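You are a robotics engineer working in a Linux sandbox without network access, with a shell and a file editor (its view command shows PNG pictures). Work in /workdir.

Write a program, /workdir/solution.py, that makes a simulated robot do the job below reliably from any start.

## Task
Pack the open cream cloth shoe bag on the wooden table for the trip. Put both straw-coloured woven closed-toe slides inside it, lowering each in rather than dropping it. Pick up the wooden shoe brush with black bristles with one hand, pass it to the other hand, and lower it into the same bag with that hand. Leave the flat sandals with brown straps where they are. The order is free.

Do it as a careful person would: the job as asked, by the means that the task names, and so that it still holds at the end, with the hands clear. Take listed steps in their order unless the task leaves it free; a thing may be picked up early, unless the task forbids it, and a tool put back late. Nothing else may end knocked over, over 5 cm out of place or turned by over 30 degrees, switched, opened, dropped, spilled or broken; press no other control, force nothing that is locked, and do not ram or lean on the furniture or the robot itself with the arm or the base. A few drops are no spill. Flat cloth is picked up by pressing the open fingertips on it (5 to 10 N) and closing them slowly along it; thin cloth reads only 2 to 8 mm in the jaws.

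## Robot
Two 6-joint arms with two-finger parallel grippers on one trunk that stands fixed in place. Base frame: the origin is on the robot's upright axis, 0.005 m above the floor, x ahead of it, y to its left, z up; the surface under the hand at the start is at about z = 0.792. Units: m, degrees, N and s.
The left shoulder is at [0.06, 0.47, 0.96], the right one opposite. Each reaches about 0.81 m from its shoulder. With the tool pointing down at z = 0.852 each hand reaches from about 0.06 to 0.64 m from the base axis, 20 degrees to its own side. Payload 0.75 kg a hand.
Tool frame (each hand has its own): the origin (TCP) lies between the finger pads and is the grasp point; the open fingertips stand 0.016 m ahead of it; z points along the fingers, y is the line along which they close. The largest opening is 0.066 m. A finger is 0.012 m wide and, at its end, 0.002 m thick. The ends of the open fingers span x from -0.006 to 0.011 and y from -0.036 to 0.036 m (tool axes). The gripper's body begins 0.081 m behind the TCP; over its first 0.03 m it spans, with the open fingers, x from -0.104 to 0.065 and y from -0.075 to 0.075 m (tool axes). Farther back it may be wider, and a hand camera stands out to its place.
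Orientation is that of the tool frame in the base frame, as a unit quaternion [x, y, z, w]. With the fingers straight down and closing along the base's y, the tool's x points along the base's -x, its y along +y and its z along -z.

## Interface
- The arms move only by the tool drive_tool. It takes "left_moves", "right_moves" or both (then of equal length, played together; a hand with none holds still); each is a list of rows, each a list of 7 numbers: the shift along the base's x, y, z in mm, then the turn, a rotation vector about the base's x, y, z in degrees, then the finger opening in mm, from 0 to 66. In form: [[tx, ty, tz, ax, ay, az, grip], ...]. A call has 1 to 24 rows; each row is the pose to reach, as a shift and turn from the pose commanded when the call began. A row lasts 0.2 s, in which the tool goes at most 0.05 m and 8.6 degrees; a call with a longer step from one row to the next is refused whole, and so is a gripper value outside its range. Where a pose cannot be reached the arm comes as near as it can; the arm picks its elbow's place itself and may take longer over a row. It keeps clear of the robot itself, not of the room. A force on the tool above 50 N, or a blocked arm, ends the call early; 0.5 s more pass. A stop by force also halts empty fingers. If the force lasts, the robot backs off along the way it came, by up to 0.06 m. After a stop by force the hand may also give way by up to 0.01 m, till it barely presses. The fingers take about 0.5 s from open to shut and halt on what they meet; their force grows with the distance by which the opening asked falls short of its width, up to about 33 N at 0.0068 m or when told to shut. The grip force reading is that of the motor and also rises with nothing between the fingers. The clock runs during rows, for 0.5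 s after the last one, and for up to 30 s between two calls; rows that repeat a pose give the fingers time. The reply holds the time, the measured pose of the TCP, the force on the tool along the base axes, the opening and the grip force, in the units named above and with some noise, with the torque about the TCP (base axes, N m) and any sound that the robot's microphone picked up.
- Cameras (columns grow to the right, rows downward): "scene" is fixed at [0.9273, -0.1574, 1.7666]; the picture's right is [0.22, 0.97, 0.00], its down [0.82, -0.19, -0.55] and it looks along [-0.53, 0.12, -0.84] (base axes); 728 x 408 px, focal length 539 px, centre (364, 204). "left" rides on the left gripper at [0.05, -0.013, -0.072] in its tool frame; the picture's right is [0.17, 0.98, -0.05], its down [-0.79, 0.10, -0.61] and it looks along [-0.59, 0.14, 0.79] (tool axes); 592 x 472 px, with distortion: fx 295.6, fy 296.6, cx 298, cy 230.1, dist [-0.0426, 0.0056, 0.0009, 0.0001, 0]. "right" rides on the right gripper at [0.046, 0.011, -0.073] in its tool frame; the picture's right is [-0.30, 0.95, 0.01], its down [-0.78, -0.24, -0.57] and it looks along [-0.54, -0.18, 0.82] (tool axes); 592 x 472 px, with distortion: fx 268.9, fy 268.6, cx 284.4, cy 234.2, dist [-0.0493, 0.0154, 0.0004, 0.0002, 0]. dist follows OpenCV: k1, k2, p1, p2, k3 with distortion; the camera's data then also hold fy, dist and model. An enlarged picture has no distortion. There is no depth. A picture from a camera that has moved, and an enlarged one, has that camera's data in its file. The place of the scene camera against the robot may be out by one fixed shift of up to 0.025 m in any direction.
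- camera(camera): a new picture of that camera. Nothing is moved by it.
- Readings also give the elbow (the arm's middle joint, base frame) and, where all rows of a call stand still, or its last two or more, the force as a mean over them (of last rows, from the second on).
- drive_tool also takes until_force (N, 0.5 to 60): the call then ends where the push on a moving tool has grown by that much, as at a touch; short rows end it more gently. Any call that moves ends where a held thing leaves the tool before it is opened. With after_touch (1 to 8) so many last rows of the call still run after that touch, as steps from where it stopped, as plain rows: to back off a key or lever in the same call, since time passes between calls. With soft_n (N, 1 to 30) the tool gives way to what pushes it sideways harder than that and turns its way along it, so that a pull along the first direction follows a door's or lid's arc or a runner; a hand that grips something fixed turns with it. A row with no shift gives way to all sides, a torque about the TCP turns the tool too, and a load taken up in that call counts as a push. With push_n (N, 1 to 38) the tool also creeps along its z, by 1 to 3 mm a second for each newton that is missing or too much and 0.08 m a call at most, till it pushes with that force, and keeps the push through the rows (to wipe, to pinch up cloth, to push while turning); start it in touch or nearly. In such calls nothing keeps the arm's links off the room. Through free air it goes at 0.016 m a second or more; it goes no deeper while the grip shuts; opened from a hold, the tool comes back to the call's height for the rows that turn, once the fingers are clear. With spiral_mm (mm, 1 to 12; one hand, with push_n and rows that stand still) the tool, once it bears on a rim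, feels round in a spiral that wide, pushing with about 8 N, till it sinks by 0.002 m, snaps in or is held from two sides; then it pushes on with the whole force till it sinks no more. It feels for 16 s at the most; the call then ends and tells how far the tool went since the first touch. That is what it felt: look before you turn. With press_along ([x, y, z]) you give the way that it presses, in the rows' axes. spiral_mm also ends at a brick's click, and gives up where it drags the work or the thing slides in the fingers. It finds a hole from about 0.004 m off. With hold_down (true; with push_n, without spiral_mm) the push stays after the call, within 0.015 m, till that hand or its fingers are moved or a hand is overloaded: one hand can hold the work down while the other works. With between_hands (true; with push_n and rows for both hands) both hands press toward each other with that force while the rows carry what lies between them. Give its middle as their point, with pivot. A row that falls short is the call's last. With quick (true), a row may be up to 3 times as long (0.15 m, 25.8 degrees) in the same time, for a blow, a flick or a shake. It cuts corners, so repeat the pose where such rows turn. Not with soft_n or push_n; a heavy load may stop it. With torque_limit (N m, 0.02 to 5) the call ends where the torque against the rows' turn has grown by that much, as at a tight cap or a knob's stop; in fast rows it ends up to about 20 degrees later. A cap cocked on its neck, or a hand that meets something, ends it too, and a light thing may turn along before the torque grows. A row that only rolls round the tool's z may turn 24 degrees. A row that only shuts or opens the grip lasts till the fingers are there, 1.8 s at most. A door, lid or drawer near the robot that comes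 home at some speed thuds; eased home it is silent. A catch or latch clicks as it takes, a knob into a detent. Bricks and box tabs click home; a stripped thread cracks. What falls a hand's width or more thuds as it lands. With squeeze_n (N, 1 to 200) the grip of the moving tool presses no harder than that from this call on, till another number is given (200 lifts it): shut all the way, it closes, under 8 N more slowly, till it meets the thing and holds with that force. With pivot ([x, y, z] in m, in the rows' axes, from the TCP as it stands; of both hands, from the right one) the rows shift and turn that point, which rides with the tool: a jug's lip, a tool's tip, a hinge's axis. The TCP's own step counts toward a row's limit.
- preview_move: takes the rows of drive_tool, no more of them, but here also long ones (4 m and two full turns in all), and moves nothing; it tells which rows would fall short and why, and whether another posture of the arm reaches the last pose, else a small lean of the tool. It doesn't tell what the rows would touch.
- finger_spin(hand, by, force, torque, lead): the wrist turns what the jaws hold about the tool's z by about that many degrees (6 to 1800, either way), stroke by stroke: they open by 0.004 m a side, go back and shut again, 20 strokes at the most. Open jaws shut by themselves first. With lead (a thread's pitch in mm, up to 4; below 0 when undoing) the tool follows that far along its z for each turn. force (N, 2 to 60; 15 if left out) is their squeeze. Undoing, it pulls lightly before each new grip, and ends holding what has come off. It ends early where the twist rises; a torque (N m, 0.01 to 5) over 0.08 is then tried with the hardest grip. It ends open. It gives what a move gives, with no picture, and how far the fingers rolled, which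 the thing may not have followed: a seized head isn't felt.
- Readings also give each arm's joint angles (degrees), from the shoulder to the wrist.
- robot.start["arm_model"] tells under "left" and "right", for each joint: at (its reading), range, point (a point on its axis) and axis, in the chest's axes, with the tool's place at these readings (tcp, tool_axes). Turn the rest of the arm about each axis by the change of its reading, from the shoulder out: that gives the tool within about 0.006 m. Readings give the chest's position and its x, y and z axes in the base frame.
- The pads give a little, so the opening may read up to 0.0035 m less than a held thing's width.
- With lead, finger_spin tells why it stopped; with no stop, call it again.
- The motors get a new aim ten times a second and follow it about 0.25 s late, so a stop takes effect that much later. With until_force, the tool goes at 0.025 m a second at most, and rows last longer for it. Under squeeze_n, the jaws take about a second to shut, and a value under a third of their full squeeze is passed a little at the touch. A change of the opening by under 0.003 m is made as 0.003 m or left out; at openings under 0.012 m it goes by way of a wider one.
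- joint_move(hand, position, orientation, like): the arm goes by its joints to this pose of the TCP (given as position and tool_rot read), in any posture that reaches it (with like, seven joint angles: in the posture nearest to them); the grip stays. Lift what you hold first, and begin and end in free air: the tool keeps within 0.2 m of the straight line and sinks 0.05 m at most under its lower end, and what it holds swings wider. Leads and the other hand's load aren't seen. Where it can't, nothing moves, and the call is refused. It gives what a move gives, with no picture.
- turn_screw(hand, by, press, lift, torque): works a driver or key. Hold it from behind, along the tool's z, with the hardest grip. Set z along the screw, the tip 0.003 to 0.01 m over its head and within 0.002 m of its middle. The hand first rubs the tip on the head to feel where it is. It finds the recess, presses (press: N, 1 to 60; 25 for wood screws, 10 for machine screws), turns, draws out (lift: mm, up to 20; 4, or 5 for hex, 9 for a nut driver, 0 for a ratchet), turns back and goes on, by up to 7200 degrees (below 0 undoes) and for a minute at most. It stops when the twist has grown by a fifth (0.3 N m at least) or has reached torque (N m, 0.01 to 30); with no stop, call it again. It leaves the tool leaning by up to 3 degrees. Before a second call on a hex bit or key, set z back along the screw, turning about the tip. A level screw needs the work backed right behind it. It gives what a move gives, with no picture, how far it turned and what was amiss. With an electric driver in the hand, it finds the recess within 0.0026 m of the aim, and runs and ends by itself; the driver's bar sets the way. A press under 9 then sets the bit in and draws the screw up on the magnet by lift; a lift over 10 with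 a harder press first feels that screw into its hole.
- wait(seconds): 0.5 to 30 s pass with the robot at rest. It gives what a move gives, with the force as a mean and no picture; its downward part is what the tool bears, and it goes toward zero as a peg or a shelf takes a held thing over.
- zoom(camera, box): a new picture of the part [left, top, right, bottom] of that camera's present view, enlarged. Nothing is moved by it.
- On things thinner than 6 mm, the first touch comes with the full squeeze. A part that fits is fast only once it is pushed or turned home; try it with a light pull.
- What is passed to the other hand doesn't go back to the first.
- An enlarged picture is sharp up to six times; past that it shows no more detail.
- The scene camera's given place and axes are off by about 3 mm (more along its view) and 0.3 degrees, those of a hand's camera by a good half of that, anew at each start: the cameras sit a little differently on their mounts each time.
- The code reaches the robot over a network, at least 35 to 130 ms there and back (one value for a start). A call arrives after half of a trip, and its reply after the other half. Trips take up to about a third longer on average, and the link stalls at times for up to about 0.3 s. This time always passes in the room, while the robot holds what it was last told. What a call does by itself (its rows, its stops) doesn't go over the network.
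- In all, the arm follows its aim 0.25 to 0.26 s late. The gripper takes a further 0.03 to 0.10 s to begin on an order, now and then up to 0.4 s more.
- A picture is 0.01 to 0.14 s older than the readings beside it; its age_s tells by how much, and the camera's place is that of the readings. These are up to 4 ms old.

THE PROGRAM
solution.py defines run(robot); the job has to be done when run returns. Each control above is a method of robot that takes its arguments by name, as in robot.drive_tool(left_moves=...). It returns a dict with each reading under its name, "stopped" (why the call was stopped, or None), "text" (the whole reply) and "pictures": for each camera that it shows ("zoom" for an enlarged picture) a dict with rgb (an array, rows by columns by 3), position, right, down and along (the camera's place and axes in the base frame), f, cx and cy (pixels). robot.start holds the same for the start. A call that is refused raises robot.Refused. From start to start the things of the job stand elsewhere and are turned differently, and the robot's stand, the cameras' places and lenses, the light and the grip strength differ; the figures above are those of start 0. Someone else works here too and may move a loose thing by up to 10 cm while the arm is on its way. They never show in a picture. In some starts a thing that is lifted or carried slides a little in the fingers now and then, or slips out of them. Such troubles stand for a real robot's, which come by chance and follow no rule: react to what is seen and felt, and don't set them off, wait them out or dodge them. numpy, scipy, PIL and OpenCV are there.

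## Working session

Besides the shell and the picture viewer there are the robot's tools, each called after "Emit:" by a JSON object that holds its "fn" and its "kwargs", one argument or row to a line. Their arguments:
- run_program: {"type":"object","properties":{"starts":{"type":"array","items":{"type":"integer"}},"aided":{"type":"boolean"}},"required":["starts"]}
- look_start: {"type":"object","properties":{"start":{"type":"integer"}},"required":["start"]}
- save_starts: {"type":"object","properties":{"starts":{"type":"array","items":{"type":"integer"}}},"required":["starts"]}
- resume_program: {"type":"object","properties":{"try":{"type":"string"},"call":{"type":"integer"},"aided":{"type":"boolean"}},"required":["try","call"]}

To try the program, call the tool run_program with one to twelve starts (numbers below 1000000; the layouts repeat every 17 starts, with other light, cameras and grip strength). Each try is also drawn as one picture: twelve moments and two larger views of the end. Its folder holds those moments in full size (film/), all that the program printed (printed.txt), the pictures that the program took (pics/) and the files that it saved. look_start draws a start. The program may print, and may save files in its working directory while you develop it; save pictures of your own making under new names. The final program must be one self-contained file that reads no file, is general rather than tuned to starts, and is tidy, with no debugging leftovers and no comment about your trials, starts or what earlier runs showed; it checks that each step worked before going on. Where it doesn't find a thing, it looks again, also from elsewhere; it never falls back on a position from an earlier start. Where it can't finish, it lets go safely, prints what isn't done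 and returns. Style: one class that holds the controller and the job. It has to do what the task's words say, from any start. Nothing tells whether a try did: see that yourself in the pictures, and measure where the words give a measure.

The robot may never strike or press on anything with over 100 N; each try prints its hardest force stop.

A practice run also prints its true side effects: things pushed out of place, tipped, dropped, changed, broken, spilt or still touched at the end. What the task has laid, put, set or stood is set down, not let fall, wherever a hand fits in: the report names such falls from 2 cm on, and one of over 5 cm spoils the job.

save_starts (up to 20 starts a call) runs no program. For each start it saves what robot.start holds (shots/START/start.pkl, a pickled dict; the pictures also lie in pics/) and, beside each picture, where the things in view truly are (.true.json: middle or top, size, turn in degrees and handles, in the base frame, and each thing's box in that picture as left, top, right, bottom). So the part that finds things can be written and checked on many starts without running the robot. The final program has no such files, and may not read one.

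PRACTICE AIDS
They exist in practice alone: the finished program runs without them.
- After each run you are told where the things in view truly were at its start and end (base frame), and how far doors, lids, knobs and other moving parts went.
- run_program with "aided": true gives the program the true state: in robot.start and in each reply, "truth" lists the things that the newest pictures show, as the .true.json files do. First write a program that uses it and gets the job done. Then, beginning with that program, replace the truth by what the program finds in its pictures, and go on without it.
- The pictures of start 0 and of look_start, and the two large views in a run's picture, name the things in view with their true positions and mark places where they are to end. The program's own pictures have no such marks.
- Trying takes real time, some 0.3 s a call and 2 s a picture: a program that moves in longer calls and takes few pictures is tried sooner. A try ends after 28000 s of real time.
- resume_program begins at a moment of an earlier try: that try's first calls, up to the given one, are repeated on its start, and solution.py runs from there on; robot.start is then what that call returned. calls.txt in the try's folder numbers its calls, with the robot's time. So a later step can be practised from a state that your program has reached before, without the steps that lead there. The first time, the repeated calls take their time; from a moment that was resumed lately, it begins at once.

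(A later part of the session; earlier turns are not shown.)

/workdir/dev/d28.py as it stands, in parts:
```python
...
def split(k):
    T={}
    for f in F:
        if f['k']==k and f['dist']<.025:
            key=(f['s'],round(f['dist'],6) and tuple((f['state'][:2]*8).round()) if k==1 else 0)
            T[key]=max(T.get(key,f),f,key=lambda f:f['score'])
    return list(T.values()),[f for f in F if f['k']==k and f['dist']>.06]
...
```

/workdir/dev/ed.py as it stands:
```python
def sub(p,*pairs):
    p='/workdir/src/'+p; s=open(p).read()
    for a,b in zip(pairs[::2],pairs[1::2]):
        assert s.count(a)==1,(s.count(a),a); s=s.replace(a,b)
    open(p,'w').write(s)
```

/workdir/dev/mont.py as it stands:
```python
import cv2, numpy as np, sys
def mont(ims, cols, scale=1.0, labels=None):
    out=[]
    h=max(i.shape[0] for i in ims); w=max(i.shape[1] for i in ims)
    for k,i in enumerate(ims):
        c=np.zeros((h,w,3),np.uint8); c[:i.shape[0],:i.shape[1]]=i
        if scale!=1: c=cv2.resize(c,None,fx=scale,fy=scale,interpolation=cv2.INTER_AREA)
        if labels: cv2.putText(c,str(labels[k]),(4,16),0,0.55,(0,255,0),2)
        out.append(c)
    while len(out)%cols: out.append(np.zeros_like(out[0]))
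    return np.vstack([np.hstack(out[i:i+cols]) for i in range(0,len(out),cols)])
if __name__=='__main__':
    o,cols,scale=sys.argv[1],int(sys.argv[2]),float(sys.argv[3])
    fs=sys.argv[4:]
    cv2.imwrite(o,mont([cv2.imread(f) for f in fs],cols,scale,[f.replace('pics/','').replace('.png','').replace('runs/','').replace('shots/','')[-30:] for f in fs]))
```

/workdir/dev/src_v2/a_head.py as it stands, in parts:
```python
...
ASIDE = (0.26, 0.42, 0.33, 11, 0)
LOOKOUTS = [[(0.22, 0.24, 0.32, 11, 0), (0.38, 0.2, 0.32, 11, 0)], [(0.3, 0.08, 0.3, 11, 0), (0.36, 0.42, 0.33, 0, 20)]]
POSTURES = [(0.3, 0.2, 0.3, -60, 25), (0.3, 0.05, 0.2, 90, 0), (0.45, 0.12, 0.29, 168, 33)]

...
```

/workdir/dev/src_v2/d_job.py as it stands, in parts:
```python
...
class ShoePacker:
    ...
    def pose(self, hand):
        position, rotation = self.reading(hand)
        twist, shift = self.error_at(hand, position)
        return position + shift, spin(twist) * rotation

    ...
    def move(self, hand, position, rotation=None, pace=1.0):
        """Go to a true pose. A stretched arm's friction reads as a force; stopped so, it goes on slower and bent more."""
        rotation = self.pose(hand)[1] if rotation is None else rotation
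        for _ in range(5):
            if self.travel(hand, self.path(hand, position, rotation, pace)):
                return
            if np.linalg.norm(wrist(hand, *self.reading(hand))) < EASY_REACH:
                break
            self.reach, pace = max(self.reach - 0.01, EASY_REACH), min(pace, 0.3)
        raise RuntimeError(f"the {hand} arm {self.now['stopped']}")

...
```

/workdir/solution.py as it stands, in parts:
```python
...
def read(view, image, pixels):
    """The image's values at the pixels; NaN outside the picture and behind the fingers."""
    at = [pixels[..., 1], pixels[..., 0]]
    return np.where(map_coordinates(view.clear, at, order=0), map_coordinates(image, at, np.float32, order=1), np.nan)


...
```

```bash
cd /workdir && sed -n 251,480p src/d_job.py; cat dev/debug.py
```

```text
        self.note_hold(hand, moved(thing, [], thing.state[3]))
        point, attitude = self.held[hand].hold
        square = Rotation.align_vectors([grasp[1].apply([0, 1, 0])], [attitude.apply([0, 1, 0])])[0]
        self.held[hand].hold = point, square * attitude
        self.grip(hand, 0)

    def pick(self, hand, thing, grasp):
        """Take a thing off the table, looking at it all the way down."""
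        self.stand(hand, *LOOKOUTS[0][0])
        for offset, limit in (([0.05, 0, -0.13], np.inf), ([0.02, 0, -0.05], 0.012), ([0, 0, -0.025], 0.012)):
            position, rotation, _ = self.grasp_pose(hand, thing, grasp)
            self.move(hand, position + rotation.apply(offset) + 0.03 * UP, rotation)
            thing = self.follow(thing, [self.look(hand)], ON_TABLE, limit)
        self.opening[hand] = 42 if thing.name == "slide" else 66
        self.close_on(hand, thing, grasp)
        self.rise(hand)

    def carry(self, hand, place, rotation, point=(0, 0, 0), pace=0.7):
        """Bring a point of the held thing's underside to a place; leant for the arm's reach, it goes no lower."""
        thing = self.held[hand]
        position = place + rotation.apply(thing.hold[0] - np.multiply(point, thing.state[6:]))
        axis = rotation.apply([1, 0, 0]) if thing.name == "slide" else None
        position, attitude, _ = self.leant(hand, position, rotation * thing.hold[1], axis, place)
        corners = (np.array(list(product((-0.5, 0.5), (-0.42, 0.42), [0]))) - point) * thing.state[6:]
        dip = (attitude * thing.hold[1].inv()).apply(corners)[:, 2].min()
        self.move(hand, position - dip * UP, attitude, pace)

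    def withdraw(self, hand):
        """Open the fingers a little and draw them back."""
        self.grip(hand, 1000 * self.now[hand + "_finger_gap"] + 20)
        position, rotation = self.pose(hand)
        self.move(hand, position - 0.06 * rotation.apply(UP) + 0.03 * UP, pace=0.4)

    def let_go(self, hand):
        del self.held[hand]
        self.withdraw(hand)
        self.park(hand)

    def laid_out(self, thing):
        """The thing where both hands reach it: a slide's toe and the brush's first end point to the left."""
        return moved(thing, self.free_spot(), 90 if thing.name == "slide" else -90)

    def lay_on_table(self, hand):
        spot, yaw = np.split(self.laid_out(self.held[hand]).state[:4], [3])
        self.rise(hand)
        self.move(hand, spot + CARRY_HEIGHT * UP + SHOULDER[hand] * [0, 0.2, 0], pace=0.7)
        for height, pace in ((0.14, 0.7), (0.03, 0.6), (-0.002, 0.3)):
            self.carry(hand, spot + height * UP, turn("z", yaw[0]), pace=pace)
        self.let_go(hand)

    def bring_within_reach(self, thing, hands):
        if thing.name == "slide":
            grasps = [wall_grasp(side, pitch) for side in (1, -1) for pitch in (0, 15, -15)]
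        else:
            grasps = [((0, 0, 0.75), turn("y", pitch) * DOWN) for pitch in (0, 20, -20)]
        grasps += [(point, rotation * turn("z", 180)) for point, rotation in grasps]
        hand, grasp = min(product(hands, grasps), key=lambda way: sum(
            self.strain(way[0], where, way[1]) for where in (thing, self.laid_out(thing))))
        self.pick(hand, thing, grasp)
        self.lay_on_table(hand)

    # ------------------------------------------------------------ the bag

    def in_bag(self, points):
        """Points in the bag's axes, as shares of its size."""
        return frame(self.bag.state).inv().apply(np.reshape(points, (-1, 3)) - self.bag.state[:3]) / self.bag.state[6:]

    def inside(self, thing):
        return (np.abs(self.in_bag(placed(thing.state, thing.mesh))) < [0.56, 0.58, 1.15]).all(1).mean() > 0.9

    def near_side(self):
        return np.sign(self.in_bag(SHOULDER["right"])[0, 1])

    def bag_point(self, shares):
        """From the middle of the bag's floor: toward its flap, toward the robot and up, as shares of its size."""
        return placed(self.bag.state, np.multiply(shares, [1, self.near_side(), 1]))

    def look_into_bag(self):
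        self.move("right", self.bag.state[:3] + [-0.135, -0.02, 0.32], turn("ZY", [168, 35]) * DOWN)
        view = self.look("right")
        self.park("right")
        return view

    def find_bag(self):
        (self.bag,), views = self.search("bag")
        self.bag = fit(self.bag, views + [self.look_into_bag()], np.r_[ON_TABLE[:6], 0.01 * self.bag.state[6:]])

    def colour_in_bag(self, view, look, along, across, height, share):
        """That percentile of a look over a patch of the bag."""
        patch = list(product(np.linspace(*along, 60), np.linspace(*across, 40), [height]))
        return percentiles([view], look, self.bag_point(patch), share)

    def slide_packed(self, lane):
        view = self.look_into_bag()
        seen = fit(self.bag, [view, self.look("scene")], ON_TABLE)
        if seen.score < 0.3 or np.linalg.norm(seen.state[:3] - self.bag.state[:3]) > 0.02:
            self.find_bag()
            view = self.look_into_bag()
        cloth = self.colour_in_bag(view, golden, (0.45, 0.6), (-0.3, 0.3), 0.9, 50)
        return self.colour_in_bag(view, golden, (-0.1, 0.2), (0.15 * lane, 0.3 * lane), 0.3, 70) > cloth + 0.14

    def brush_packed(self):
        """Once the brush has changed hands, its dark bristles must show in the bag."""
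        if self.brush_hand == "left":
            return False
        return self.colour_in_bag(self.look_into_bag(), straw, (-0.45, 0.1), (-0.35, 0.3), 0.4, 2) < -0.07

    # ------------------------------------------------------------ the job

    def take_slide(self, count):
        """The right hand takes the handiest slide by the wall that will lie away from the robot in the bag."""
        grasps = [wall_grasp(-self.near_side(), pitch) for pitch in (12, 6, 18, 0)]
        for _ in range(2):
            slides, views = self.search("slide", count)
            strain, slide, grasp = min(((self.strain("right", slide, grasp) + i, slide, grasp)
                                        for slide in slides for i, grasp in enumerate(grasps)), key=lambda way: way[0])
            self.room = clearance(views, self.table, slide)
            if strain < 16:
                return self.pick("right", slide, grasp)
            self.bring_within_reach(slide, SHOULDER)
        raise RuntimeError("the slide is out of the right hand's reach")

    def inspect_slide(self):
        """See how the slide hangs in the right hand."""
        slide = self.carried("right")
        views = [self.watch(slide.state[:3]), self.look("scene")]
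        seen = self.follow(fit(slide, views, IN_HAND, [0.035, 0.02]), views, IN_HAND)
        self.note_hold("right", seen)
        if np.hypot(*wrap(seen.state[3:5] - slide.state[3:5])) > 14:
            raise RuntimeError("the slide has turned in the fingers")

    def pack_slide(self, lane):
        """Heel first down the middle of the opening, then level and sideways into the lane."""
        self.take_slide(2 if lane == NEAR else 1)
        front, level = self.bag_point([0, 1.15, 0]), frame(self.bag.state)
        self.move("right", front + CARRY_HEIGHT * UP, pace=0.7)
        self.carry("right", front + 0.16 * UP, level)
        self.inspect_slide()
        end = -0.5 * self.held["right"].state[6] / self.bag.state[6] - 0.015
        entry, lower, last = (-0.02, 0.03, 0.205) if lane == NEAR else (-0.15, -0.23, -0.255)
        for heel, slant, pace in (((-0.2, entry, 1.5), 18, 0.7), ((-0.23, entry, 0.65), 25, 0.5),
                                  ((end + 0.02, entry, 0.35), 22, 0.4), ((end, lower, 0.22), 10, 0.4),
                                  ((end, last, 0), 0, 0.3)):
            self.carry("right", self.bag_point(heel), level * turn("y", -slant), (-0.5, 0, 0), pace)
        self.let_go("right")

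    def take_brush(self, hand):
        """Take the brush by one end, from the side where there is room for the hand."""
        grasp = end_grasp(-1 if hand == "left" else 1)
        for _ in range(2):
            (brush,), views = self.search("brush")
            self.room = clearance(views, self.table, brush)
            ways = [moved(brush, [], brush.state[3] % 180 - about) for about in (180, 0)]
            for brush in ways:
                position, rotation, _ = self.grasp_pose(hand, brush, grasp)
                body = position - np.outer([0.08, 0.14, 0.2], rotation.apply(UP))
                outward = (position - SHOULDER[hand])[:2] @ rotation.apply(UP)[:2] > 0
                if outward and self.strain(hand, brush, grasp) < 12 and lookup(self.room, body).min() > 0.06:
                    return self.pick(hand, brush, grasp)
            self.bring_within_reach(ways[0], [hand])
        raise RuntimeError("there is no room to take the brush")

    def pass_brush(self):
        """The left hand holds the brush out over the table, and lets go once the right one has the other end."""
        spot = self.free_spot()
        for height in (0.16, 0.05):
            self.carry("left", spot + height * UP, turn("z", -90))
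        self.stand("right", *LOOKOUTS[0][0])
        for back in (0.2, 0.09):
            position, rotation, _ = self.grasp_pose("right", self.carried("left"), end_grasp(1))
            self.move("right", position - back * rotation.apply(UP), rotation)
        brush = self.follow(self.carried("left"), [self.look("left"), self.look("right")], IN_HAND)
        self.note_hold("left", brush)
        self.close_on("right", brush, end_grasp(1))
        self.brush_hand = "right"
        self.let_go("left")

    def pack_brush(self):
        self.take_brush(self.brush_hand)
        if self.brush_hand == "left":
            self.pass_brush()
        self.rise("right")
        across = frame(self.bag.state) * turn("z", 90 * self.near_side())
        for along, height, pace in ((-0.15, 1.6, 0.7), (-0.18, 0.7, 0.5), (-0.23, 0.33, 0.3)):
            self.carry("right", self.bag_point([along, -0.07, height]), across, pace=pace)
        self.let_go("right")

    def clear_hands(self):
        """Set down whatever is held and take both hands aside."""
        if len(self.held) == 2:
            self.let_go("right" if self.brush_hand == "left" else "left")
        for hand in sorted(SHOULDER, key=lambda hand: hand in self.held):
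            if hand in self.held:
                self.lay_on_table(hand)
            elif self.pose(hand)[0][2] < self.table + 0.12:
                self.withdraw(hand)
            self.park(hand)

    def persist(self, label, step, done, *arguments):
        """Take a step until its result is seen, putting up with poorer pictures each time. Tells whether it is."""
        for tries_left in range(5, -1, -1):
            self.least_score = 0.15 + 0.07 * tries_left
            try:
                self.clear_hands()
                if done(*arguments):
                    return True
                if tries_left:
                    step(*arguments)
            except (RuntimeError, self.robot.Refused) as trouble:
                print(f"While {label}: {trouble}")
        print(f"Not done: {label}")
        return False

    def run(self):
        if (self.persist("measuring the table", self.measure_table, lambda: self.models)
                and self.persist("finding the bag", self.find_bag, lambda: self.bag)):
            self.persist("packing the first slide", self.pack_slide, self.slide_packed, NEAR)
            self.persist("packing the second slide", self.pack_slide, self.slide_packed, FAR)
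            self.persist("packing the brush", self.pack_brush, self.brush_packed)
        else:
            print("Not done: packing the slides and the brush")
        self.persist("clearing the hands", self.clear_hands, lambda: not self.held)


def run(robot):
    ShoePacker(robot).run()


import pickle, traceback, sys, resource
_AM={'left': {'at': [31.85, 5.98, 0.0, 80.6, -0.02, 94.19, 31.81], 'range': [[-175.0, 175.0], [-104.0, 70.0], [0.0, 0.0], [2.0, 178.0], [-175.0, 175.0], [-105.0, 126.0], [-175.0, 175.0]], 'point': [[0.06, 0.47, -0.0481], [0.06, 0.47, 0.0], [0.06, 0.47, 0.0], [0.1368, 0.4223, 0.2922], [0.3064, 0.3169, 0.3041], [0.3912, 0.2642, 0.3101], [0.39, 0.265, 0.2054]], 'axis': [[0.0, 0.0, -1.0], [0.5277, 0.8494, 0.0], [0.0, 0.0, 0.0], [0.5277, 0.8494, 0.0], [-0.8479, 0.5268, -0.0597], [0.5277, 0.8494, 0.0003], [0.0112, -0.0073, 0.9999]], 'slides': [False, False, False, False, False, False, False], 'tcp': [0.389, 0.2657, 0.1104], 'tool_axes': [[-0.9999, -0.0001, 0.0105], [0.0, 1.0, 0.0073], [-0.0105, 0.0073, -0.9999]]}, 'right': {'at': [61.22, 23.15, 0.0, 55.64, 0.05, 102.08, 61.11], 'range': [[-175.0, 175.0], [-104.0, 70.0], [0.0, 0.0], [2.0, 178.0], [-175.0, 175.0], [-105.0, 126.0], [-175.0, 175.0]], 'point': [[0.06, -0.47, -0.048], [0.06, -0.47, 0.0], [0.06, -0.47, 0.0], [0.1431, -0.3186, 0.2524], [0.2376, -0.1467, 0.2913], [0.2848, -0.0607, 0.3107], [0.284, -0.062, 0.206]], 'axis': [[0.0, 0.0, 1.0], [-0.8765, 0.4814, 0.0], [0.0, 0.0, 0.0], [-0.8765, 0.4814, 0.0], [0.4722, 0.8598, 0.1943], [-0.8766, 0.4812, 0.0009], [-0.0081, -0.0129, -0.9999]], 'slides': [False, False, False, False, False, False, False], 'tcp': [0.2833, -0.0632, 0.111], 'tool_axes': [[-1.0, -0.0013, 0.0074], [-0.0014, 0.9999, -0.0129], [-0.0073, -0.0129, -0.9999]]}}
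class Spy:
    def __init__(s, robot):
        s.r=robot; s.start=dict(robot.start); s.start.setdefault('arm_model',_AM); s.Refused=robot.Refused; s.T={}; s.n=0; s.f=open('trace.txt','w'); s.keep(robot.start)
    def keep(s,o):
        for t in o.get('truth',[]) or []: s.T[t['name']]=t
    def log(s,*a): print(*a,file=s.f,flush=True)
    def __getattr__(s,k):
        def call(**kw):
            o=getattr(s.r,k)(**kw); s.n+=1; s.keep(o)
            if k=='drive_tool':
                h='left' if 'left_moves' in kw else 'right'
                s.log(f'   #{s.n}',h[0],'t',o['time_s'],o[h+'_position'],'F',o[h+'_contact_force'],'gap',o[h+'_finger_gap'],'q',[round(x) for x in o[h+'_joint angles']],o['stopped'] or '',[o[x] for x in o if 'sound' in x] or '', 'SHORT' if 'short' in o['text'] else '')
                if o['stopped'] or 'short' in o['text']: s.log(o['text'][-200:].replace('\n',' | '))
            elif k=='preview_move':
                s.n-=1
                if 'short' in o['text']: s.log('preview',o['text'][:150])
            else: s.log(f'   #{s.n}',k,kw,[(t['name'][:7],t['centre'],t.get('yaw'),t.get('tilt')) for t in o.get('truth',[]) or [] if t['name'].startswith(('left w','right w','shoe br'))])
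            return o
        return call
def _slim(views,force=False):
    for i in range(len(views)):
        if (force or sys.getrefcount(views[i])<=2) and views[i].rgb.ndim==3:
            for k in('light','red','yellow','gold','bare','grain','ties'): views[i].__dict__.pop(k,None)
            views[i].rgb=cv2.imencode('.png',views[i].rgb)[1].ravel(); views[i].clear=cv2.imencode('.png',views[i].clear)[1].ravel()
def _wrap(name):
    f=getattr(ShoePacker,name)
    def g(self,*a,**k):
        d=lambda x: f'{x.name}{x.state.round(3).tolist()} s{x.score:.2f}' if hasattr(x,'mesh') else (str(x.round(3)) if isinstance(x,np.ndarray) else (str(x) if isinstance(x,(str,int,float)) else '.'))
        if name!='move': self.robot.log(name,*[d(x) for x in a])
        r=f(self,*a,**k)
        if name=='move':
            p,R=self.pose(a[0]); self.robot.log('      err',((p-a[1])*1000).round(),'tilt',round(float(np.degrees(np.arccos(min(1,-R.apply(UP)[2]))))),(R*a[2].inv()).as_rotvec(degrees=True).round() if len(a)>2 else '')
        elif name=='search': self.robot.log('  ->',*[d(x) for x in r[0]])
        elif name=='align': self.robot.log('  ->',r,len(a[1].ties[0]),self.error[a[0]][0].round(1),(self.error[a[0]][1]*1000).round())
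        elif name=='measure_table': self.robot.log('  -> table',self.table,{h:o.round(1).tolist() for h,o in self.offsets.items()})
        elif name=='carry':
            if a[0] in self.held: self.robot.log('  ->',d(self.carried(a[0])))
            if FILM and a[0]=='right':
                u=project(self.scene,self.bag.state[:3]+[0,0,.06]); w=self.scene.lens[0,0]*.28/sight(self.scene,self.bag.state[:3])[2]
                y1=min(408,u[1]+w*.6); self.robot.zoom(camera='scene',box=[int(max(0,u[0]-w)),int(max(0,y1-1.2*w)),int(min(728,u[0]+w)),int(y1)])
        elif hasattr(r,'mesh') or isinstance(r,(bool,np.bool_,np.ndarray,np.floating)): self.robot.log('  ->',d(r) if not isinstance(r,(np.bool_,np.floating)) else r)
        if hasattr(r,'rgb') and name=='picture': r.n=self.robot.n; r.T=dict(self.robot.T); r.name=a[0]; r.q=self.now.get(a[0]+'_joint angles'); r.held={h:self.carried(h).state.copy() for h in self.held}; _slim(self.robot.views); self.robot.views.append(r)
        return r
    setattr(ShoePacker,name,g)
for _n in [n for n in vars(ShoePacker) if not n.startswith('_') and n not in('error_at','path','reading','pose','as_read','leant','drive','jacobian','travel','near_side','bag_point','stand','tour','laid_out','free_spot','look','in_bag','inside','grasp_pose','carried','strain','run','persist','park','rise','note_hold','grip','moves')]: _wrap(_n)
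def run(robot):
    spy=Spy(robot); spy.views=[]; job=ShoePacker(spy)
    try: job.run()
    finally:
        _slim(spy.views,True); spy.log('maxrss',resource.getrusage(resource.RUSAGE_SELF).ru_maxrss//1024)
        pickle.dump(dict(views=spy.views,table=job.table,bag=job.bag and job.bag.state),open('views.pkl','wb'))
```

```bash
cd /workdir/dev && cat tr.py zp.py ends.py bagpics.py d22.py; ls ../runs | tail -12; ls ../runs/028_start109 ../runs/028_start109/pics | head -120
```

```text
"""tr.py run from to [v] : compact trace between call numbers"""
import sys,re,glob
d=glob.glob(f'/workdir/runs/{sys.argv[1]}')[0]; a,b=int(sys.argv[2]),int(sys.argv[3]); v=sys.argv[4] if len(sys.argv)>4 else ''
n=0; last={}
for l in open(d+'/trace.txt'):
    l=l.rstrip(); m=re.match(r'\s+#(\d+)',l)
    if m: n=int(m[1])
    if ' camera ' in l or ' zoom ' in l:
        T=eval(l[l.index('} [')+2:]); ch=[t for t in T if last.get(t[0])!=t]; last.update({t[0]:t for t in T})
        l=f"  #{n} cam {l.split(chr(39))[3][0]} "+' '.join(f'{t[0][:6]}{t[1]}{t[2]:.0f}/{t[3]}' for t in ch)
        if not ch and 'c' not in v: continue
    if not a<=n<=b: continue
    if l.startswith(('align','look','picture','withdraw','osition','free_spot','watch')) or 'chest axes' in l: continue
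    if l.startswith(('  -> True','      err')) and 'e' not in v: continue
    if re.match(r'\s+#\d+ [lr] t',l):
        if 'm' not in v and 'stopped' not in l and 'SHORT' not in l and "['" not in l: continue
        l=l.replace('stopped in ','STOP ')[:170]
    if l.startswith(('follow','check_packed')): l=l.split()[0]
    if l.startswith(('pick','close_on')): l=' '.join(l.split()[:2])
    l=re.sub(r'(slide|brush|bag)\[([^\]]*)\]',lambda m:m[1]+'['+' '.join(x if i<3 else f'{float(x):.0f}' for i,x in enumerate(m[2].split(', ')[:6]))+']',l).replace(', ',' ')
    print(l.strip() if l.startswith('  ->') else '\n'+l.strip(),end=' ')
print()
"""zp.py run n n n : montage of pictures by call number"""
import sys,glob,cv2
from mont import mont
d='/workdir/runs/'+sys.argv[1]; ims=[];lab=[]
for n in sys.argv[2:]:
    for f in sorted(glob.glob(f'{d}/pics/{int(n):03d}_*.png')):
        im=cv2.imread(f); ims.append(cv2.resize(im,(640,400))); lab.append(n)
cv2.imwrite('/tmp/a.jpg',mont(ims,3,.8,lab))
import sys,glob,cv2
from mont import mont
ims=[];lab=[]
for d in sorted(glob.glob(f'/workdir/runs/{sys.argv[1]}_*')):
    for c in('right','scene'):
        f=sorted(glob.glob(f'{d}/pics/*_{c}.png'))[-1]; im=cv2.imread(f); ims.append(cv2.resize(im[:340] if c=='right' else im,(592,340))); lab.append(d.split('_')[-1])
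cv2.imwrite('/tmp/a.jpg',mont(ims,4 if len(ims)>6 else 2,.8 if len(ims)>6 else 1.2,lab))
"""bagpics.py pattern [which] : in-bag views"""
from shape import *
import os
ims=[];lab=[]
for d in sorted(glob.glob('/workdir/runs/'+sys.argv[1])):
    if not os.path.exists(d+'/views.pkl'): continue
    R=loadrun(d); z=R['table']; bag=R['bag']
    V=[v for v in R['views'] if v.name=='right' and np.linalg.norm(v.pivot-bag[:3]-[-.135,-.015,.305])<.07]
    for v in (V if len(sys.argv)<3 else V[-1:]): ims.append(v.rgb[:330,:520,::-1]); lab.append(d.split('_')[-1]+f' {v.n}')
cv2.imwrite('/tmp/a.jpg',mont(ims,4,.7,lab))
from shape import *
import os
for d in sorted(glob.glob('/workdir/runs/'+sys.argv[1])):
    if not os.path.exists(d+'/views.pkl'): continue
    R=loadrun(d); last=None; o=''
    for v in R['views']:
        c=v.T.get('shoe bag',{}).get('centre')
        if c and (last is None or np.abs(np.subtract(c,last)).max()>.0025): o+=f' #{v.n} {c}'; last=c
    print(d[-7:],o)
026_start7
027_start0
028_start109
028_start115
028_start126
028_start13
028_start130
028_start131
028_start133
028_start134
028_start135
028_start7
../runs/028_start109:
calls.txt
film
film.png
pics
printed.txt
solution.py
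trace.txt
views.pkl

../runs/028_start109/pics:
000_left.json
000_left.png
000_right.json
000_right.png
000_scene.json
000_scene.png
005_left.json
005_left.png
007_left.json
007_left.png
010_left.json
010_left.png
014_left.json
014_left.png
017_left.json
017_left.png
021_left.json
021_left.png
024_left.json
024_left.png
027_right.json
027_right.png
030_right.json
030_right.png
032_right.json
032_right.png
036_right.json
036_right.png
039_right.json
039_right.png
043_right.json
043_right.png
046_right.json
046_right.png
048_scene.json
048_scene.png
053_left.json
053_left.png
056_left.json
056_left.png
059_right.json
059_right.png
062_right.json
062_right.png
064_scene.json
064_scene.png
068_right.json
068_right.png
075_right.json
075_right.png
079_scene.json
079_scene.png
081_left.json
081_left.png
083_left.json
083_left.png
087_right.json
087_right.png
089_right.json
089_right.png
091_scene.json
091_scene.png
096_right.json
096_right.png
099_right.json
099_right.png
101_right.json
101_right.png
111_zoom.json
111_zoom.png
114_left.json
114_left.png
115_scene.json
115_scene.png
117_zoom.json
117_zoom.png
119_zoom.json
119_zoom.png
121_zoom.json
121_zoom.png
123_zoom.json
123_zoom.png
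126_zoom.json
126_zoom.png
136_right.json
136_right.png
140_scene.json
140_scene.png
143_right.json
143_right.png
147_scene.json
147_scene.png
149_left.json
149_left.png
151_left.json
151_left.png
154_right.json
154_right.png
156_right.json
156_right.png
159_scene.json
159_scene.png
162_right.json
162_right.png
168_right.json
168_right.png
173_left.json
173_left.png
175_left.json
```

```bash
cd /workdir/dev && python d22.py '028_start109'; python d22.py '028_start13[35]'; ls ../runs/028_start109/pics | grep zoom.png | tr '\n' ' '; python zp.py 028_start109 117 119 121 123 126 136; python tr.py 028_start109 100 140 me
```

```text
tart109  #4 [0.578, -0.029, 0.752] #111 [0.568, -0.042, 0.752] #221 [0.555, -0.051, 0.751]
tart133  #4 [0.676, -0.126, 0.835] #198 [0.681, -0.126, 0.831]
tart135  #4 [0.709, -0.13, 0.836] #212 [0.712, -0.131, 0.835] #302 [0.711, -0.135, 0.833]
111_zoom.png 117_zoom.png 119_zoom.png 121_zoom.png 123_zoom.png 126_zoom.png 234_zoom.png 239_zoom.png 241_zoom.png 243_zoom.png 245_zoom.png 247_zoom.png 328_zoom.png 330_zoom.png 332_zoom.png 
#100 cam s left w[0.567 -0.127 0.793]91/14 
carry right [ 0.54  -0.238  0.718] . . 0.3 
#101 r t 225.6 [0.5655 -0.1323 0.756] F [-4.1 -3.9 8.4] gap 0.0085 q [33 53 0 67 5 38 -56] 
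err [ 2. -1.  8.] tilt 21 [ 0. -0.  1.] -> slide[0.539 -0.119 0.727 92 -0 -0] s0.80 
#102 cam s left w[0.536 -0.124 0.753]92/4 
let_go right 
#103 r t 227.9 [0.565 -0.132 0.7559] F [-2.2 -1.1 -0.4] gap 0.0284 q [33 53 0 67 5 38 -56] 
#104 r t 230.7 [0.5489 -0.1497 0.8313] F [18.5 12.6 -6.4] gap 0.0284 q [32 41 0 74 4 45 -55] 
err [ -1.  -2. -10.] tilt 20 
#105 r t 232.6 [0.5538 -0.1475 0.9175] F [-0.1 0.2 -8.0] gap 0.0284 q [32 36 0 66 4 57 -54] 
err [4. 2. 0.] tilt 20 
#106 r t 236.6 [0.2237 -0.2359 1.0596] F [8.5 11.1 3.7] gap 0.0661 q [58 -12 0 104 -4 91 48] 
err [-0.  3. 23.] tilt 4 [-4. -0.  1.] 
#107 r t 239.0 [0.2627 -0.4257 1.0506] F [10.4 4.7 7.8] gap 0.0661 q [13 -29 0 119 -1 89 5] 
err [-1. -3.  4.] tilt 1 [ 1.  0. -0.] 
clear_hands 
#108 l t 243.0 [0.2662 0.4193 1.0597] F [1.0 -0.5 -9.4] gap 0.0661 q [11 -30 0 118 3 89 3] 
err [ 5.  8. 11.] tilt 2 [-0. -2.  2.] 
slide_packed 1 
#109 r t 248.4 [0.4018 -0.1939 1.0272] F [-9.1 -12.8 -4.2] gap 0.0661 q [50 8 0 91 -25 72 -75] 
#110 r t 251.2 [0.4422 -0.1279 1.0211] F [-6.7 -8.3 0.9] gap 0.0661 q [54 22 0 74 -34 74 -106] 
err [ -0.   1. -18.] tilt 33 [-3.  3. -2.] 
#111 cam r left w[0.537 -0.125 0.751]92/0 
#112 r t 256.6 [0.2981 -0.3601 1.0473] F [11.0 8.0 3.9] gap 0.0661 q [30 -22 0 115 -7 81 -10] 
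#113 r t 259.2 [0.2619 -0.4178 1.0528] F [10.8 4.9 5.8] gap 0.0661 q [15 -30 0 119 -1 89 6] 
err [-2.  4.  6.] tilt 1 [ 0. -1.  1.] 
colour_in_bag . . . . 0.9 50 -> 0.110210985 
colour_in_bag . . . . 0.3 70 -> 0.39169654 -> True 
clear_hands 
slide_packed -1 
#115 r t 264.9 [0.4052 -0.1857 1.0275] F [-9.4 -13.1 -4.6] gap 0.0661 q [51 9 0 89 -27 72 -78] 
#116 r t 267.4 [0.4419 -0.1273 1.0227] F [-10.9 -17.0 -5.9] gap 0.0661 q [54 22 0 74 -34 74 -105] 
err [ -1.   2. -16.] tilt 33 [-3.  2. -1.] 
#118 r t 272.9 [0.2965 -0.3618 1.0475] F [11.2 7.1 4.7] gap 0.0661 q [30 -23 0 116 -7 81 -10] 
#119 r t 275.5 [0.2602 -0.4184 1.0536] F [10.2 4.9 5.3] gap 0.0661 q [16 -30 0 120 -1 89 6] 
err [-4.  4.  7.] tilt 1 [ 0. -1.  1.] 
find_bag 
search bag 
#121 l t 278.1 [0.2129 0.2345 1.0325] F [-6.5 10.9 -4.4] gap 0.0661 q [56 -14 0 111 2 84 46] 
err [-3.  1. -6.] tilt 2 [ 2.  0. -1.] 
#123 l t 280.3 [0.3787 0.1907 1.0375] F [-13.8 11.1 -8.8] gap 0.0661 q [40 12 0 79 3 88 31] 
err [ 0. -3. -2.] tilt 0 [-0. -0.  1.] 
#125 l t 283.4 [0.2611 0.4118 1.0539] F [11.6 -4.6 5.0] gap 0.0661 q [13 -30 0 119 4 88 3] 
err [-0.  1.  5.] tilt 1 [-1. -1. -0.] 
#126 r t 285.8 [0.2207 -0.2363 1.0324] F [-5.3 -11.0 -6.1] gap 0.0661 q [57 -14 0 110 -2 84 48] 
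err [-3.  3. -4.] tilt 1 [-1.  0.  0.] 
#128 r t 288.1 [0.3866 -0.2013 1.0338] F [-14.8 -10.8 -8.1] gap 0.0661 q [40 12 0 80 -1 87 32] 
err [ 3. -2. -3.] tilt 0 [ 0. -0. -1.] 
#130 r t 291.1 [0.2627 -0.4194 1.0501] F [10.8 5.2 5.5] gap 0.0661 q [15 -30 0 120 -1 88 6] 
err [-1.  3.  4.] tilt 1 [ 1. -0.  0.] -> bag[0.562 -0.128 0.718 89 0 0] s0.59 
#132 r t 300.3 [0.3904 -0.2056 1.0283] F [-9.1 -11.3 -3.9] gap 0.0661 q [50 4 0 95 -26 71 -75] 
#133 r t 303.1 [0.4274 -0.1428 1.0219] F [-9.5 -16.4 -5.4] gap 0.0661 q [54 17 0 81 -34 72 -104] 
err [ -2.   2. -17.] tilt 33 [-3.  3. -1.] 
#135 r t 308.6 [0.2959 -0.3636 1.0488] F [10.7 7.9 3.9] gap 0.0661 q [29 -23 0 116 -7 82 -11] 
#136 r t 311.2 [0.2607 -0.4177 1.0531] F [10.1 3.1 2.8] gap 0.0661 q [16 -30 0 119 -1 89 6] 
err [-3.  5.  7.] tilt 1 [ 1. -1.  1.] 
#137 r t 316.8 [0.3937 -0.1974 1.0287] F [-9.2 -12.0 -4.5] gap 0.0661 q [51 6 0 93 -27 72 -77] 
#138 r t 319.4 [0.4276 -0.1421 1.0221] F [-10.6 -16.1 -5.0] gap 0.0661 q [54 18 0 80 -34 73 -104] 
err [ -0.   1. -17.] tilt 33 [-3.  3. -2.] 
#140 r t 325.0 [0.2952 -0.3654 1.0489] F [11.5 8.0 4.3] gap 0.0661 q [29 -23 0 116 -7 82 -11] 
```

View /tmp/a.jpg

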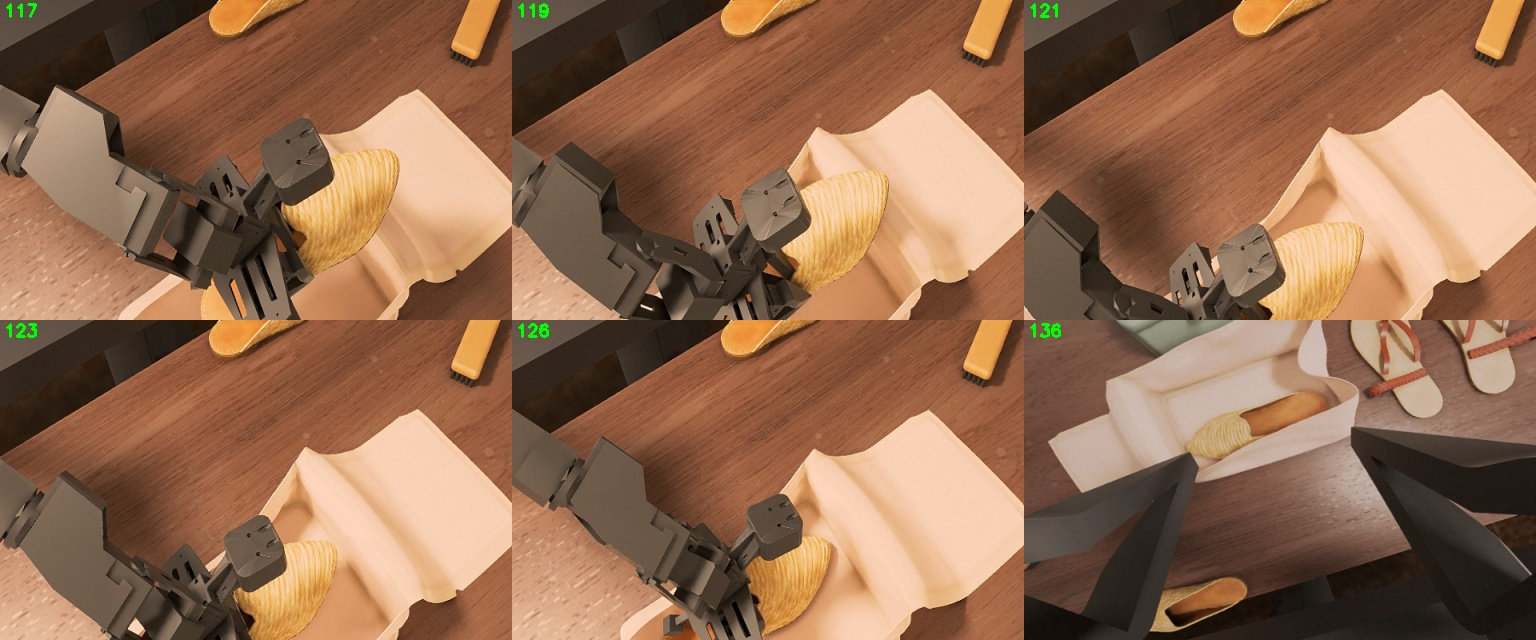

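```bash
cd /workdir/dev && python tr.py 028_start109 60 112 e | cut -c1-220 | head -90; grep -n "zoom" ../runs/028_start109/calls.txt | head -20
```

```text
err [-3.  4.  8.] tilt 1 [ 0. -1.  1.] 
colour_in_bag . . . . 0.9 50 -> 0.09769617 
colour_in_bag . . . . 0.3 70 -> 0.113453194 -> False 
pack_slide 1 
take_slide 2 
search slide 2 
err [-2. -3. -5.] tilt 1 [ 1. -0. -1.] 
err [ 1. -2. -2.] tilt 0 [-0. -0.  1.] 
err [-1.  3.  5.] tilt 1 [-1. -0.  0.] 
err [-1.  3. -5.] tilt 1 [-1.  0. -0.] 
err [ 1. -1. -0.] tilt 0 [ 0. -0. -0.] 
err [-2.  2.  3.] tilt 1 [ 1. -0. -0.] -> slide[0.225 0.148 0.718 95 0 0] s0.96 slide[0.329 -0.06 0.718 173 0 0] s0.70 
pick right 
err [-2.  3. -5.] tilt 1 [-1.  0.  0.] 
err [ 4. -2. -2.] tilt 15 [-0.  1. -0.] 
follow -> slide[0.324 -0.057 0.718 173 0 0] s0.93 
err [-3. -2. -4.] tilt 15 [-1.  0.  0.] 
follow -> slide[0.321 -0.057 0.718 173 0 0] s1.00 
err [-0. -1. -4.] tilt 15 [-0.  0. -0.] 
follow -> slide[0.32 -0.057 0.718 173 0 0] s1.00 
close_on right 
err [2. 0. 7.] tilt 15 [ 1. -0. -0.] 
err [-1.  2.  0.] tilt 15 [ 0. -0. -0.] 
err [1. 1. 3.] tilt 15 [0. 0. 0.] 
err [ -0.  -0. -10.] tilt 15 
err [-0. -0.  7.] tilt 15 
carry right [ 0.358 -0.118  0.878] . 
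err [-1. -2. -3.] tilt 12 [-5. -0.  0.] -> slide[0.357 -0.123 0.874 91 5 -0] s1.00 
#89 cam s left w[0.36 -0.129 0.909]91/5 
inspect_slide 
err [-10.  -7. -13.] tilt 40 [-0.  2. -2.] 
follow -> slide[0.359 -0.128 0.881 92 7 5] s0.80 
carry right [ 0.581 -0.168  0.852] . . 0.7 
err [ 3. -3. -9.] tilt 36 [ 0. -1. -1.] -> slide[0.582 -0.057 0.88 91 -18 -1] s0.80 
#94 cam s left w[0.58 -0.07 0.903]90/22 
carry right [ 0.581 -0.176  0.776] . . 0.5 
err [-4.  0.  1.] tilt 42 [ 0. -0.  0.] -> slide[0.575 -0.067 0.828 92 -25 -0] s0.80 
#96 cam s left w[0.572 -0.083 0.849]91/28 
carry right [ 0.582 -0.231  0.75 ] . . 0.4 
err [-1.  0. -8.] tilt 39 [ 0.  1. -0.] -> slide[0.578 -0.12 0.787 91 -22 1] s0.80 
#98 cam s left w[0.576 -0.134 0.81]89/25 
carry right [ 0.573 -0.237  0.738] . . 0.4 
err [-1.  2.  9.] tilt 29 [ 0. -0.  1.] -> slide[0.569 -0.117 0.768 92 -10 -0] s0.80 
#100 cam s left w[0.567 -0.127 0.793]91/14 
carry right [ 0.54  -0.238  0.718] . . 0.3 
err [ 2. -1.  8.] tilt 21 [ 0. -0.  1.] -> slide[0.539 -0.119 0.727 92 -0 -0] s0.80 
#102 cam s left w[0.536 -0.124 0.753]92/4 
let_go right 
err [ -1.  -2. -10.] tilt 20 
err [4. 2. 0.] tilt 20 
err [-0.  3. 23.] tilt 4 [-4. -0.  1.] 
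err [-1. -3.  4.] tilt 1 [ 1.  0. -0.] 
clear_hands 
err [ 5.  8. 11.] tilt 2 [-0. -2.  2.] 
slide_packed 1 
err [ -0.   1. -18.] tilt 33 [-3.  3. -2.] 
#111 cam r left w[0.537 -0.125 0.751]92/0 
89:89 209.3 s zoom
94:94 217.3 s zoom
96:96 219.1 s zoom
98:98 221.2 s zoom
100:100 223.2 s zoom
102:102 225.7 s zoom
199:199 433.3 s zoom
204:204 441.7 s zoom
206:206 443.6 s zoom
208:208 445.6 s zoom
210:210 447.7 s zoom
212:212 449.9 s zoom
289:289 620.7 s zoom
291:291 622.8 s zoom
293:293 624.6 s zoom
```

```bash
cd /workdir/dev && for s in 133 135; do ls ../runs/028_start$s/pics | grep 'zoom.png' | tr '\n' ' '; echo; ls ../runs/028_start$s/film | tr '\n' ' '; echo; done; python - <<'E'
import cv2,glob
from mont import mont
ims=[];lab=[]
for s in (133,135,109):
    F=sorted(glob.glob(f'/workdir/runs/028_start{s}/film/*'))
    for f in [sorted(glob.glob(f'/workdir/runs/028_start{s}/pics/*_right.png'))[-1]]+F[-2:]:
        ims.append(cv2.resize(cv2.imread(f),(640,440))); lab.append(f'{s} '+f.split('/')[-1])
cv2.imwrite('/tmp/a.jpg',mont(ims,3,.8,lab))
E
```

```text
105_zoom.png 111_zoom.png 113_zoom.png 115_zoom.png 117_zoom.png 120_zoom.png 207_zoom.png 212_zoom.png 214_zoom.png 216_zoom.png 218_zoom.png 220_zoom.png 280_zoom.png 282_zoom.png 284_zoom.png 
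00_0s.png 01_27s.png 02_67s.png 03_114s.png 04_146s.png 05_173s.png 06_233s.png 07_269s.png 08_317s.png 09_376s.png 10_482s.png 11_560s.png 
107_zoom.png 114_zoom.png 117_zoom.png 119_zoom.png 161_zoom.png 166_zoom.png 168_zoom.png 170_zoom.png 172_zoom.png 174_zoom.png 221_zoom.png 226_zoom.png 228_zoom.png 230_zoom.png 232_zoom.png 234_zoom.png 326_zoom.png 328_zoom.png 330_zoom.png 
00_0s.png 01_40s.png 02_69s.png 03_121s.png 04_170s.png 05_206s.png 06_271s.png 07_308s.png 08_410s.png 09_541s.png 10_582s.png 11_653s.png 
```

View /tmp/a.jpg

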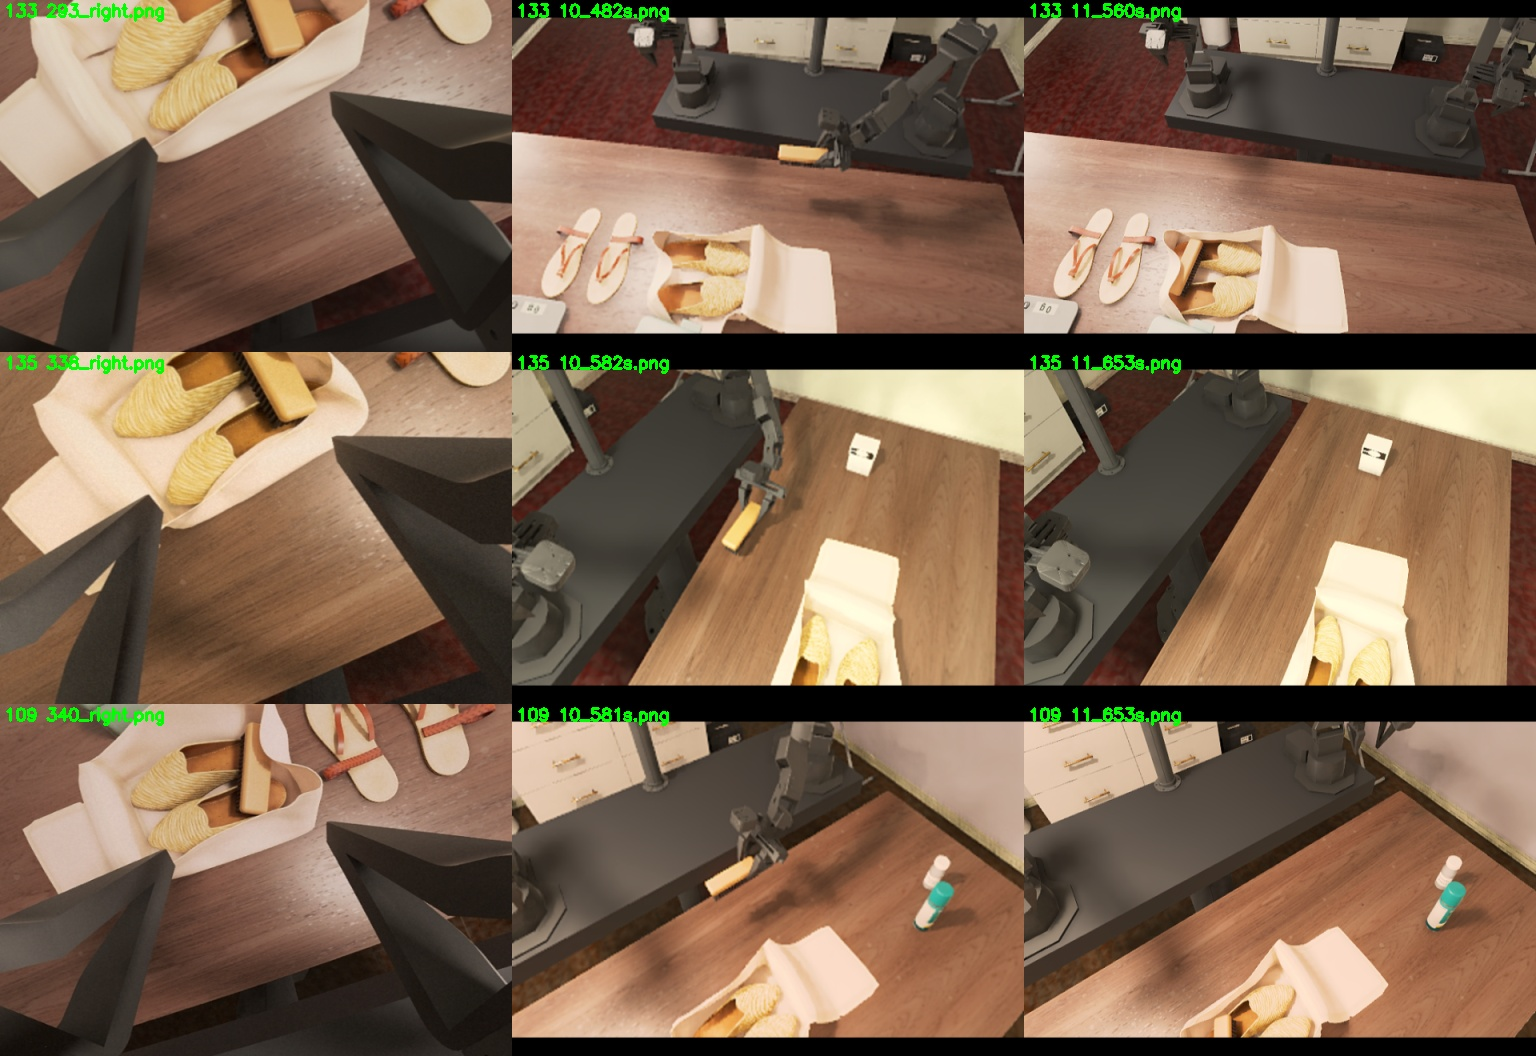

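```bash
cd /workdir/dev && cat ed.py && python - <<'E'
from ed import sub
sub('a_head.py','''LOOKOUTS = [[(0.22, 0.24, 0.32, 11, 0), (0.38, 0.2, 0.32, 11, 0)], [(0.3, 0.08, 0.3, 11, 0), (0.36, 0.42, 0.33, 0, 20)]]''','''LOOKOUTS = [[(0.22, 0.24, 0.32, 11, 0), (0.38, 0.2, 0.32, 11, 0)],
            [(0.3, 0.08, 0.3, 11, 0), (0.36, 0.42, 0.33, 0, 20)]]''')
sub('d_job.py','''"""Go to a true pose. A stretched arm's friction reads as a force; stopped so, it goes on slower and bent more."""''','''"""Go to a true pose. A stretched arm's friction reads as a force: if stopped so, go on slower, bent more."""''',
'''except (RuntimeError, self.robot.Refused) as trouble:''','''except (RuntimeError, ValueError, cv2.error, self.robot.Refused) as trouble:''')
E
cd /workdir && sh dev/build.sh && awk 'length>120{print FILENAME": "FNR": "length}' solution.py; python -m pyflakes solution.py 2>&1 | head; python -m pycodestyle --max-line-length=120 solution.py 2>&1 | head; wc solution.py; python - <<'E'
import ast,re,collections
s=open('/workdir/solution.py').read(); t=ast.parse(s)
names=[n.name for n in ast.walk(t) if isinstance(n,ast.FunctionDef)]+[x.id for n in t.body if isinstance(n,ast.Assign) for g in n.targets for x in ast.walk(g) if isinstance(x,ast.Name)]
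print([n for n in names if len(re.findall(r'\b'+n+r'\b',s))<2])
E
```

```text
def sub(p,*pairs):
    p='/workdir/src/'+p; s=open(p).read()
    for a,b in zip(pairs[::2],pairs[1::2]):
        assert s.count(a)==1,(s.count(a),a); s=s.replace(a,b)
    open(p,'w').write(s)
python3.13: No module named pyflakes
python3.13: No module named pycodestyle
  992  6038 50575 solution.py
['__init__']
```

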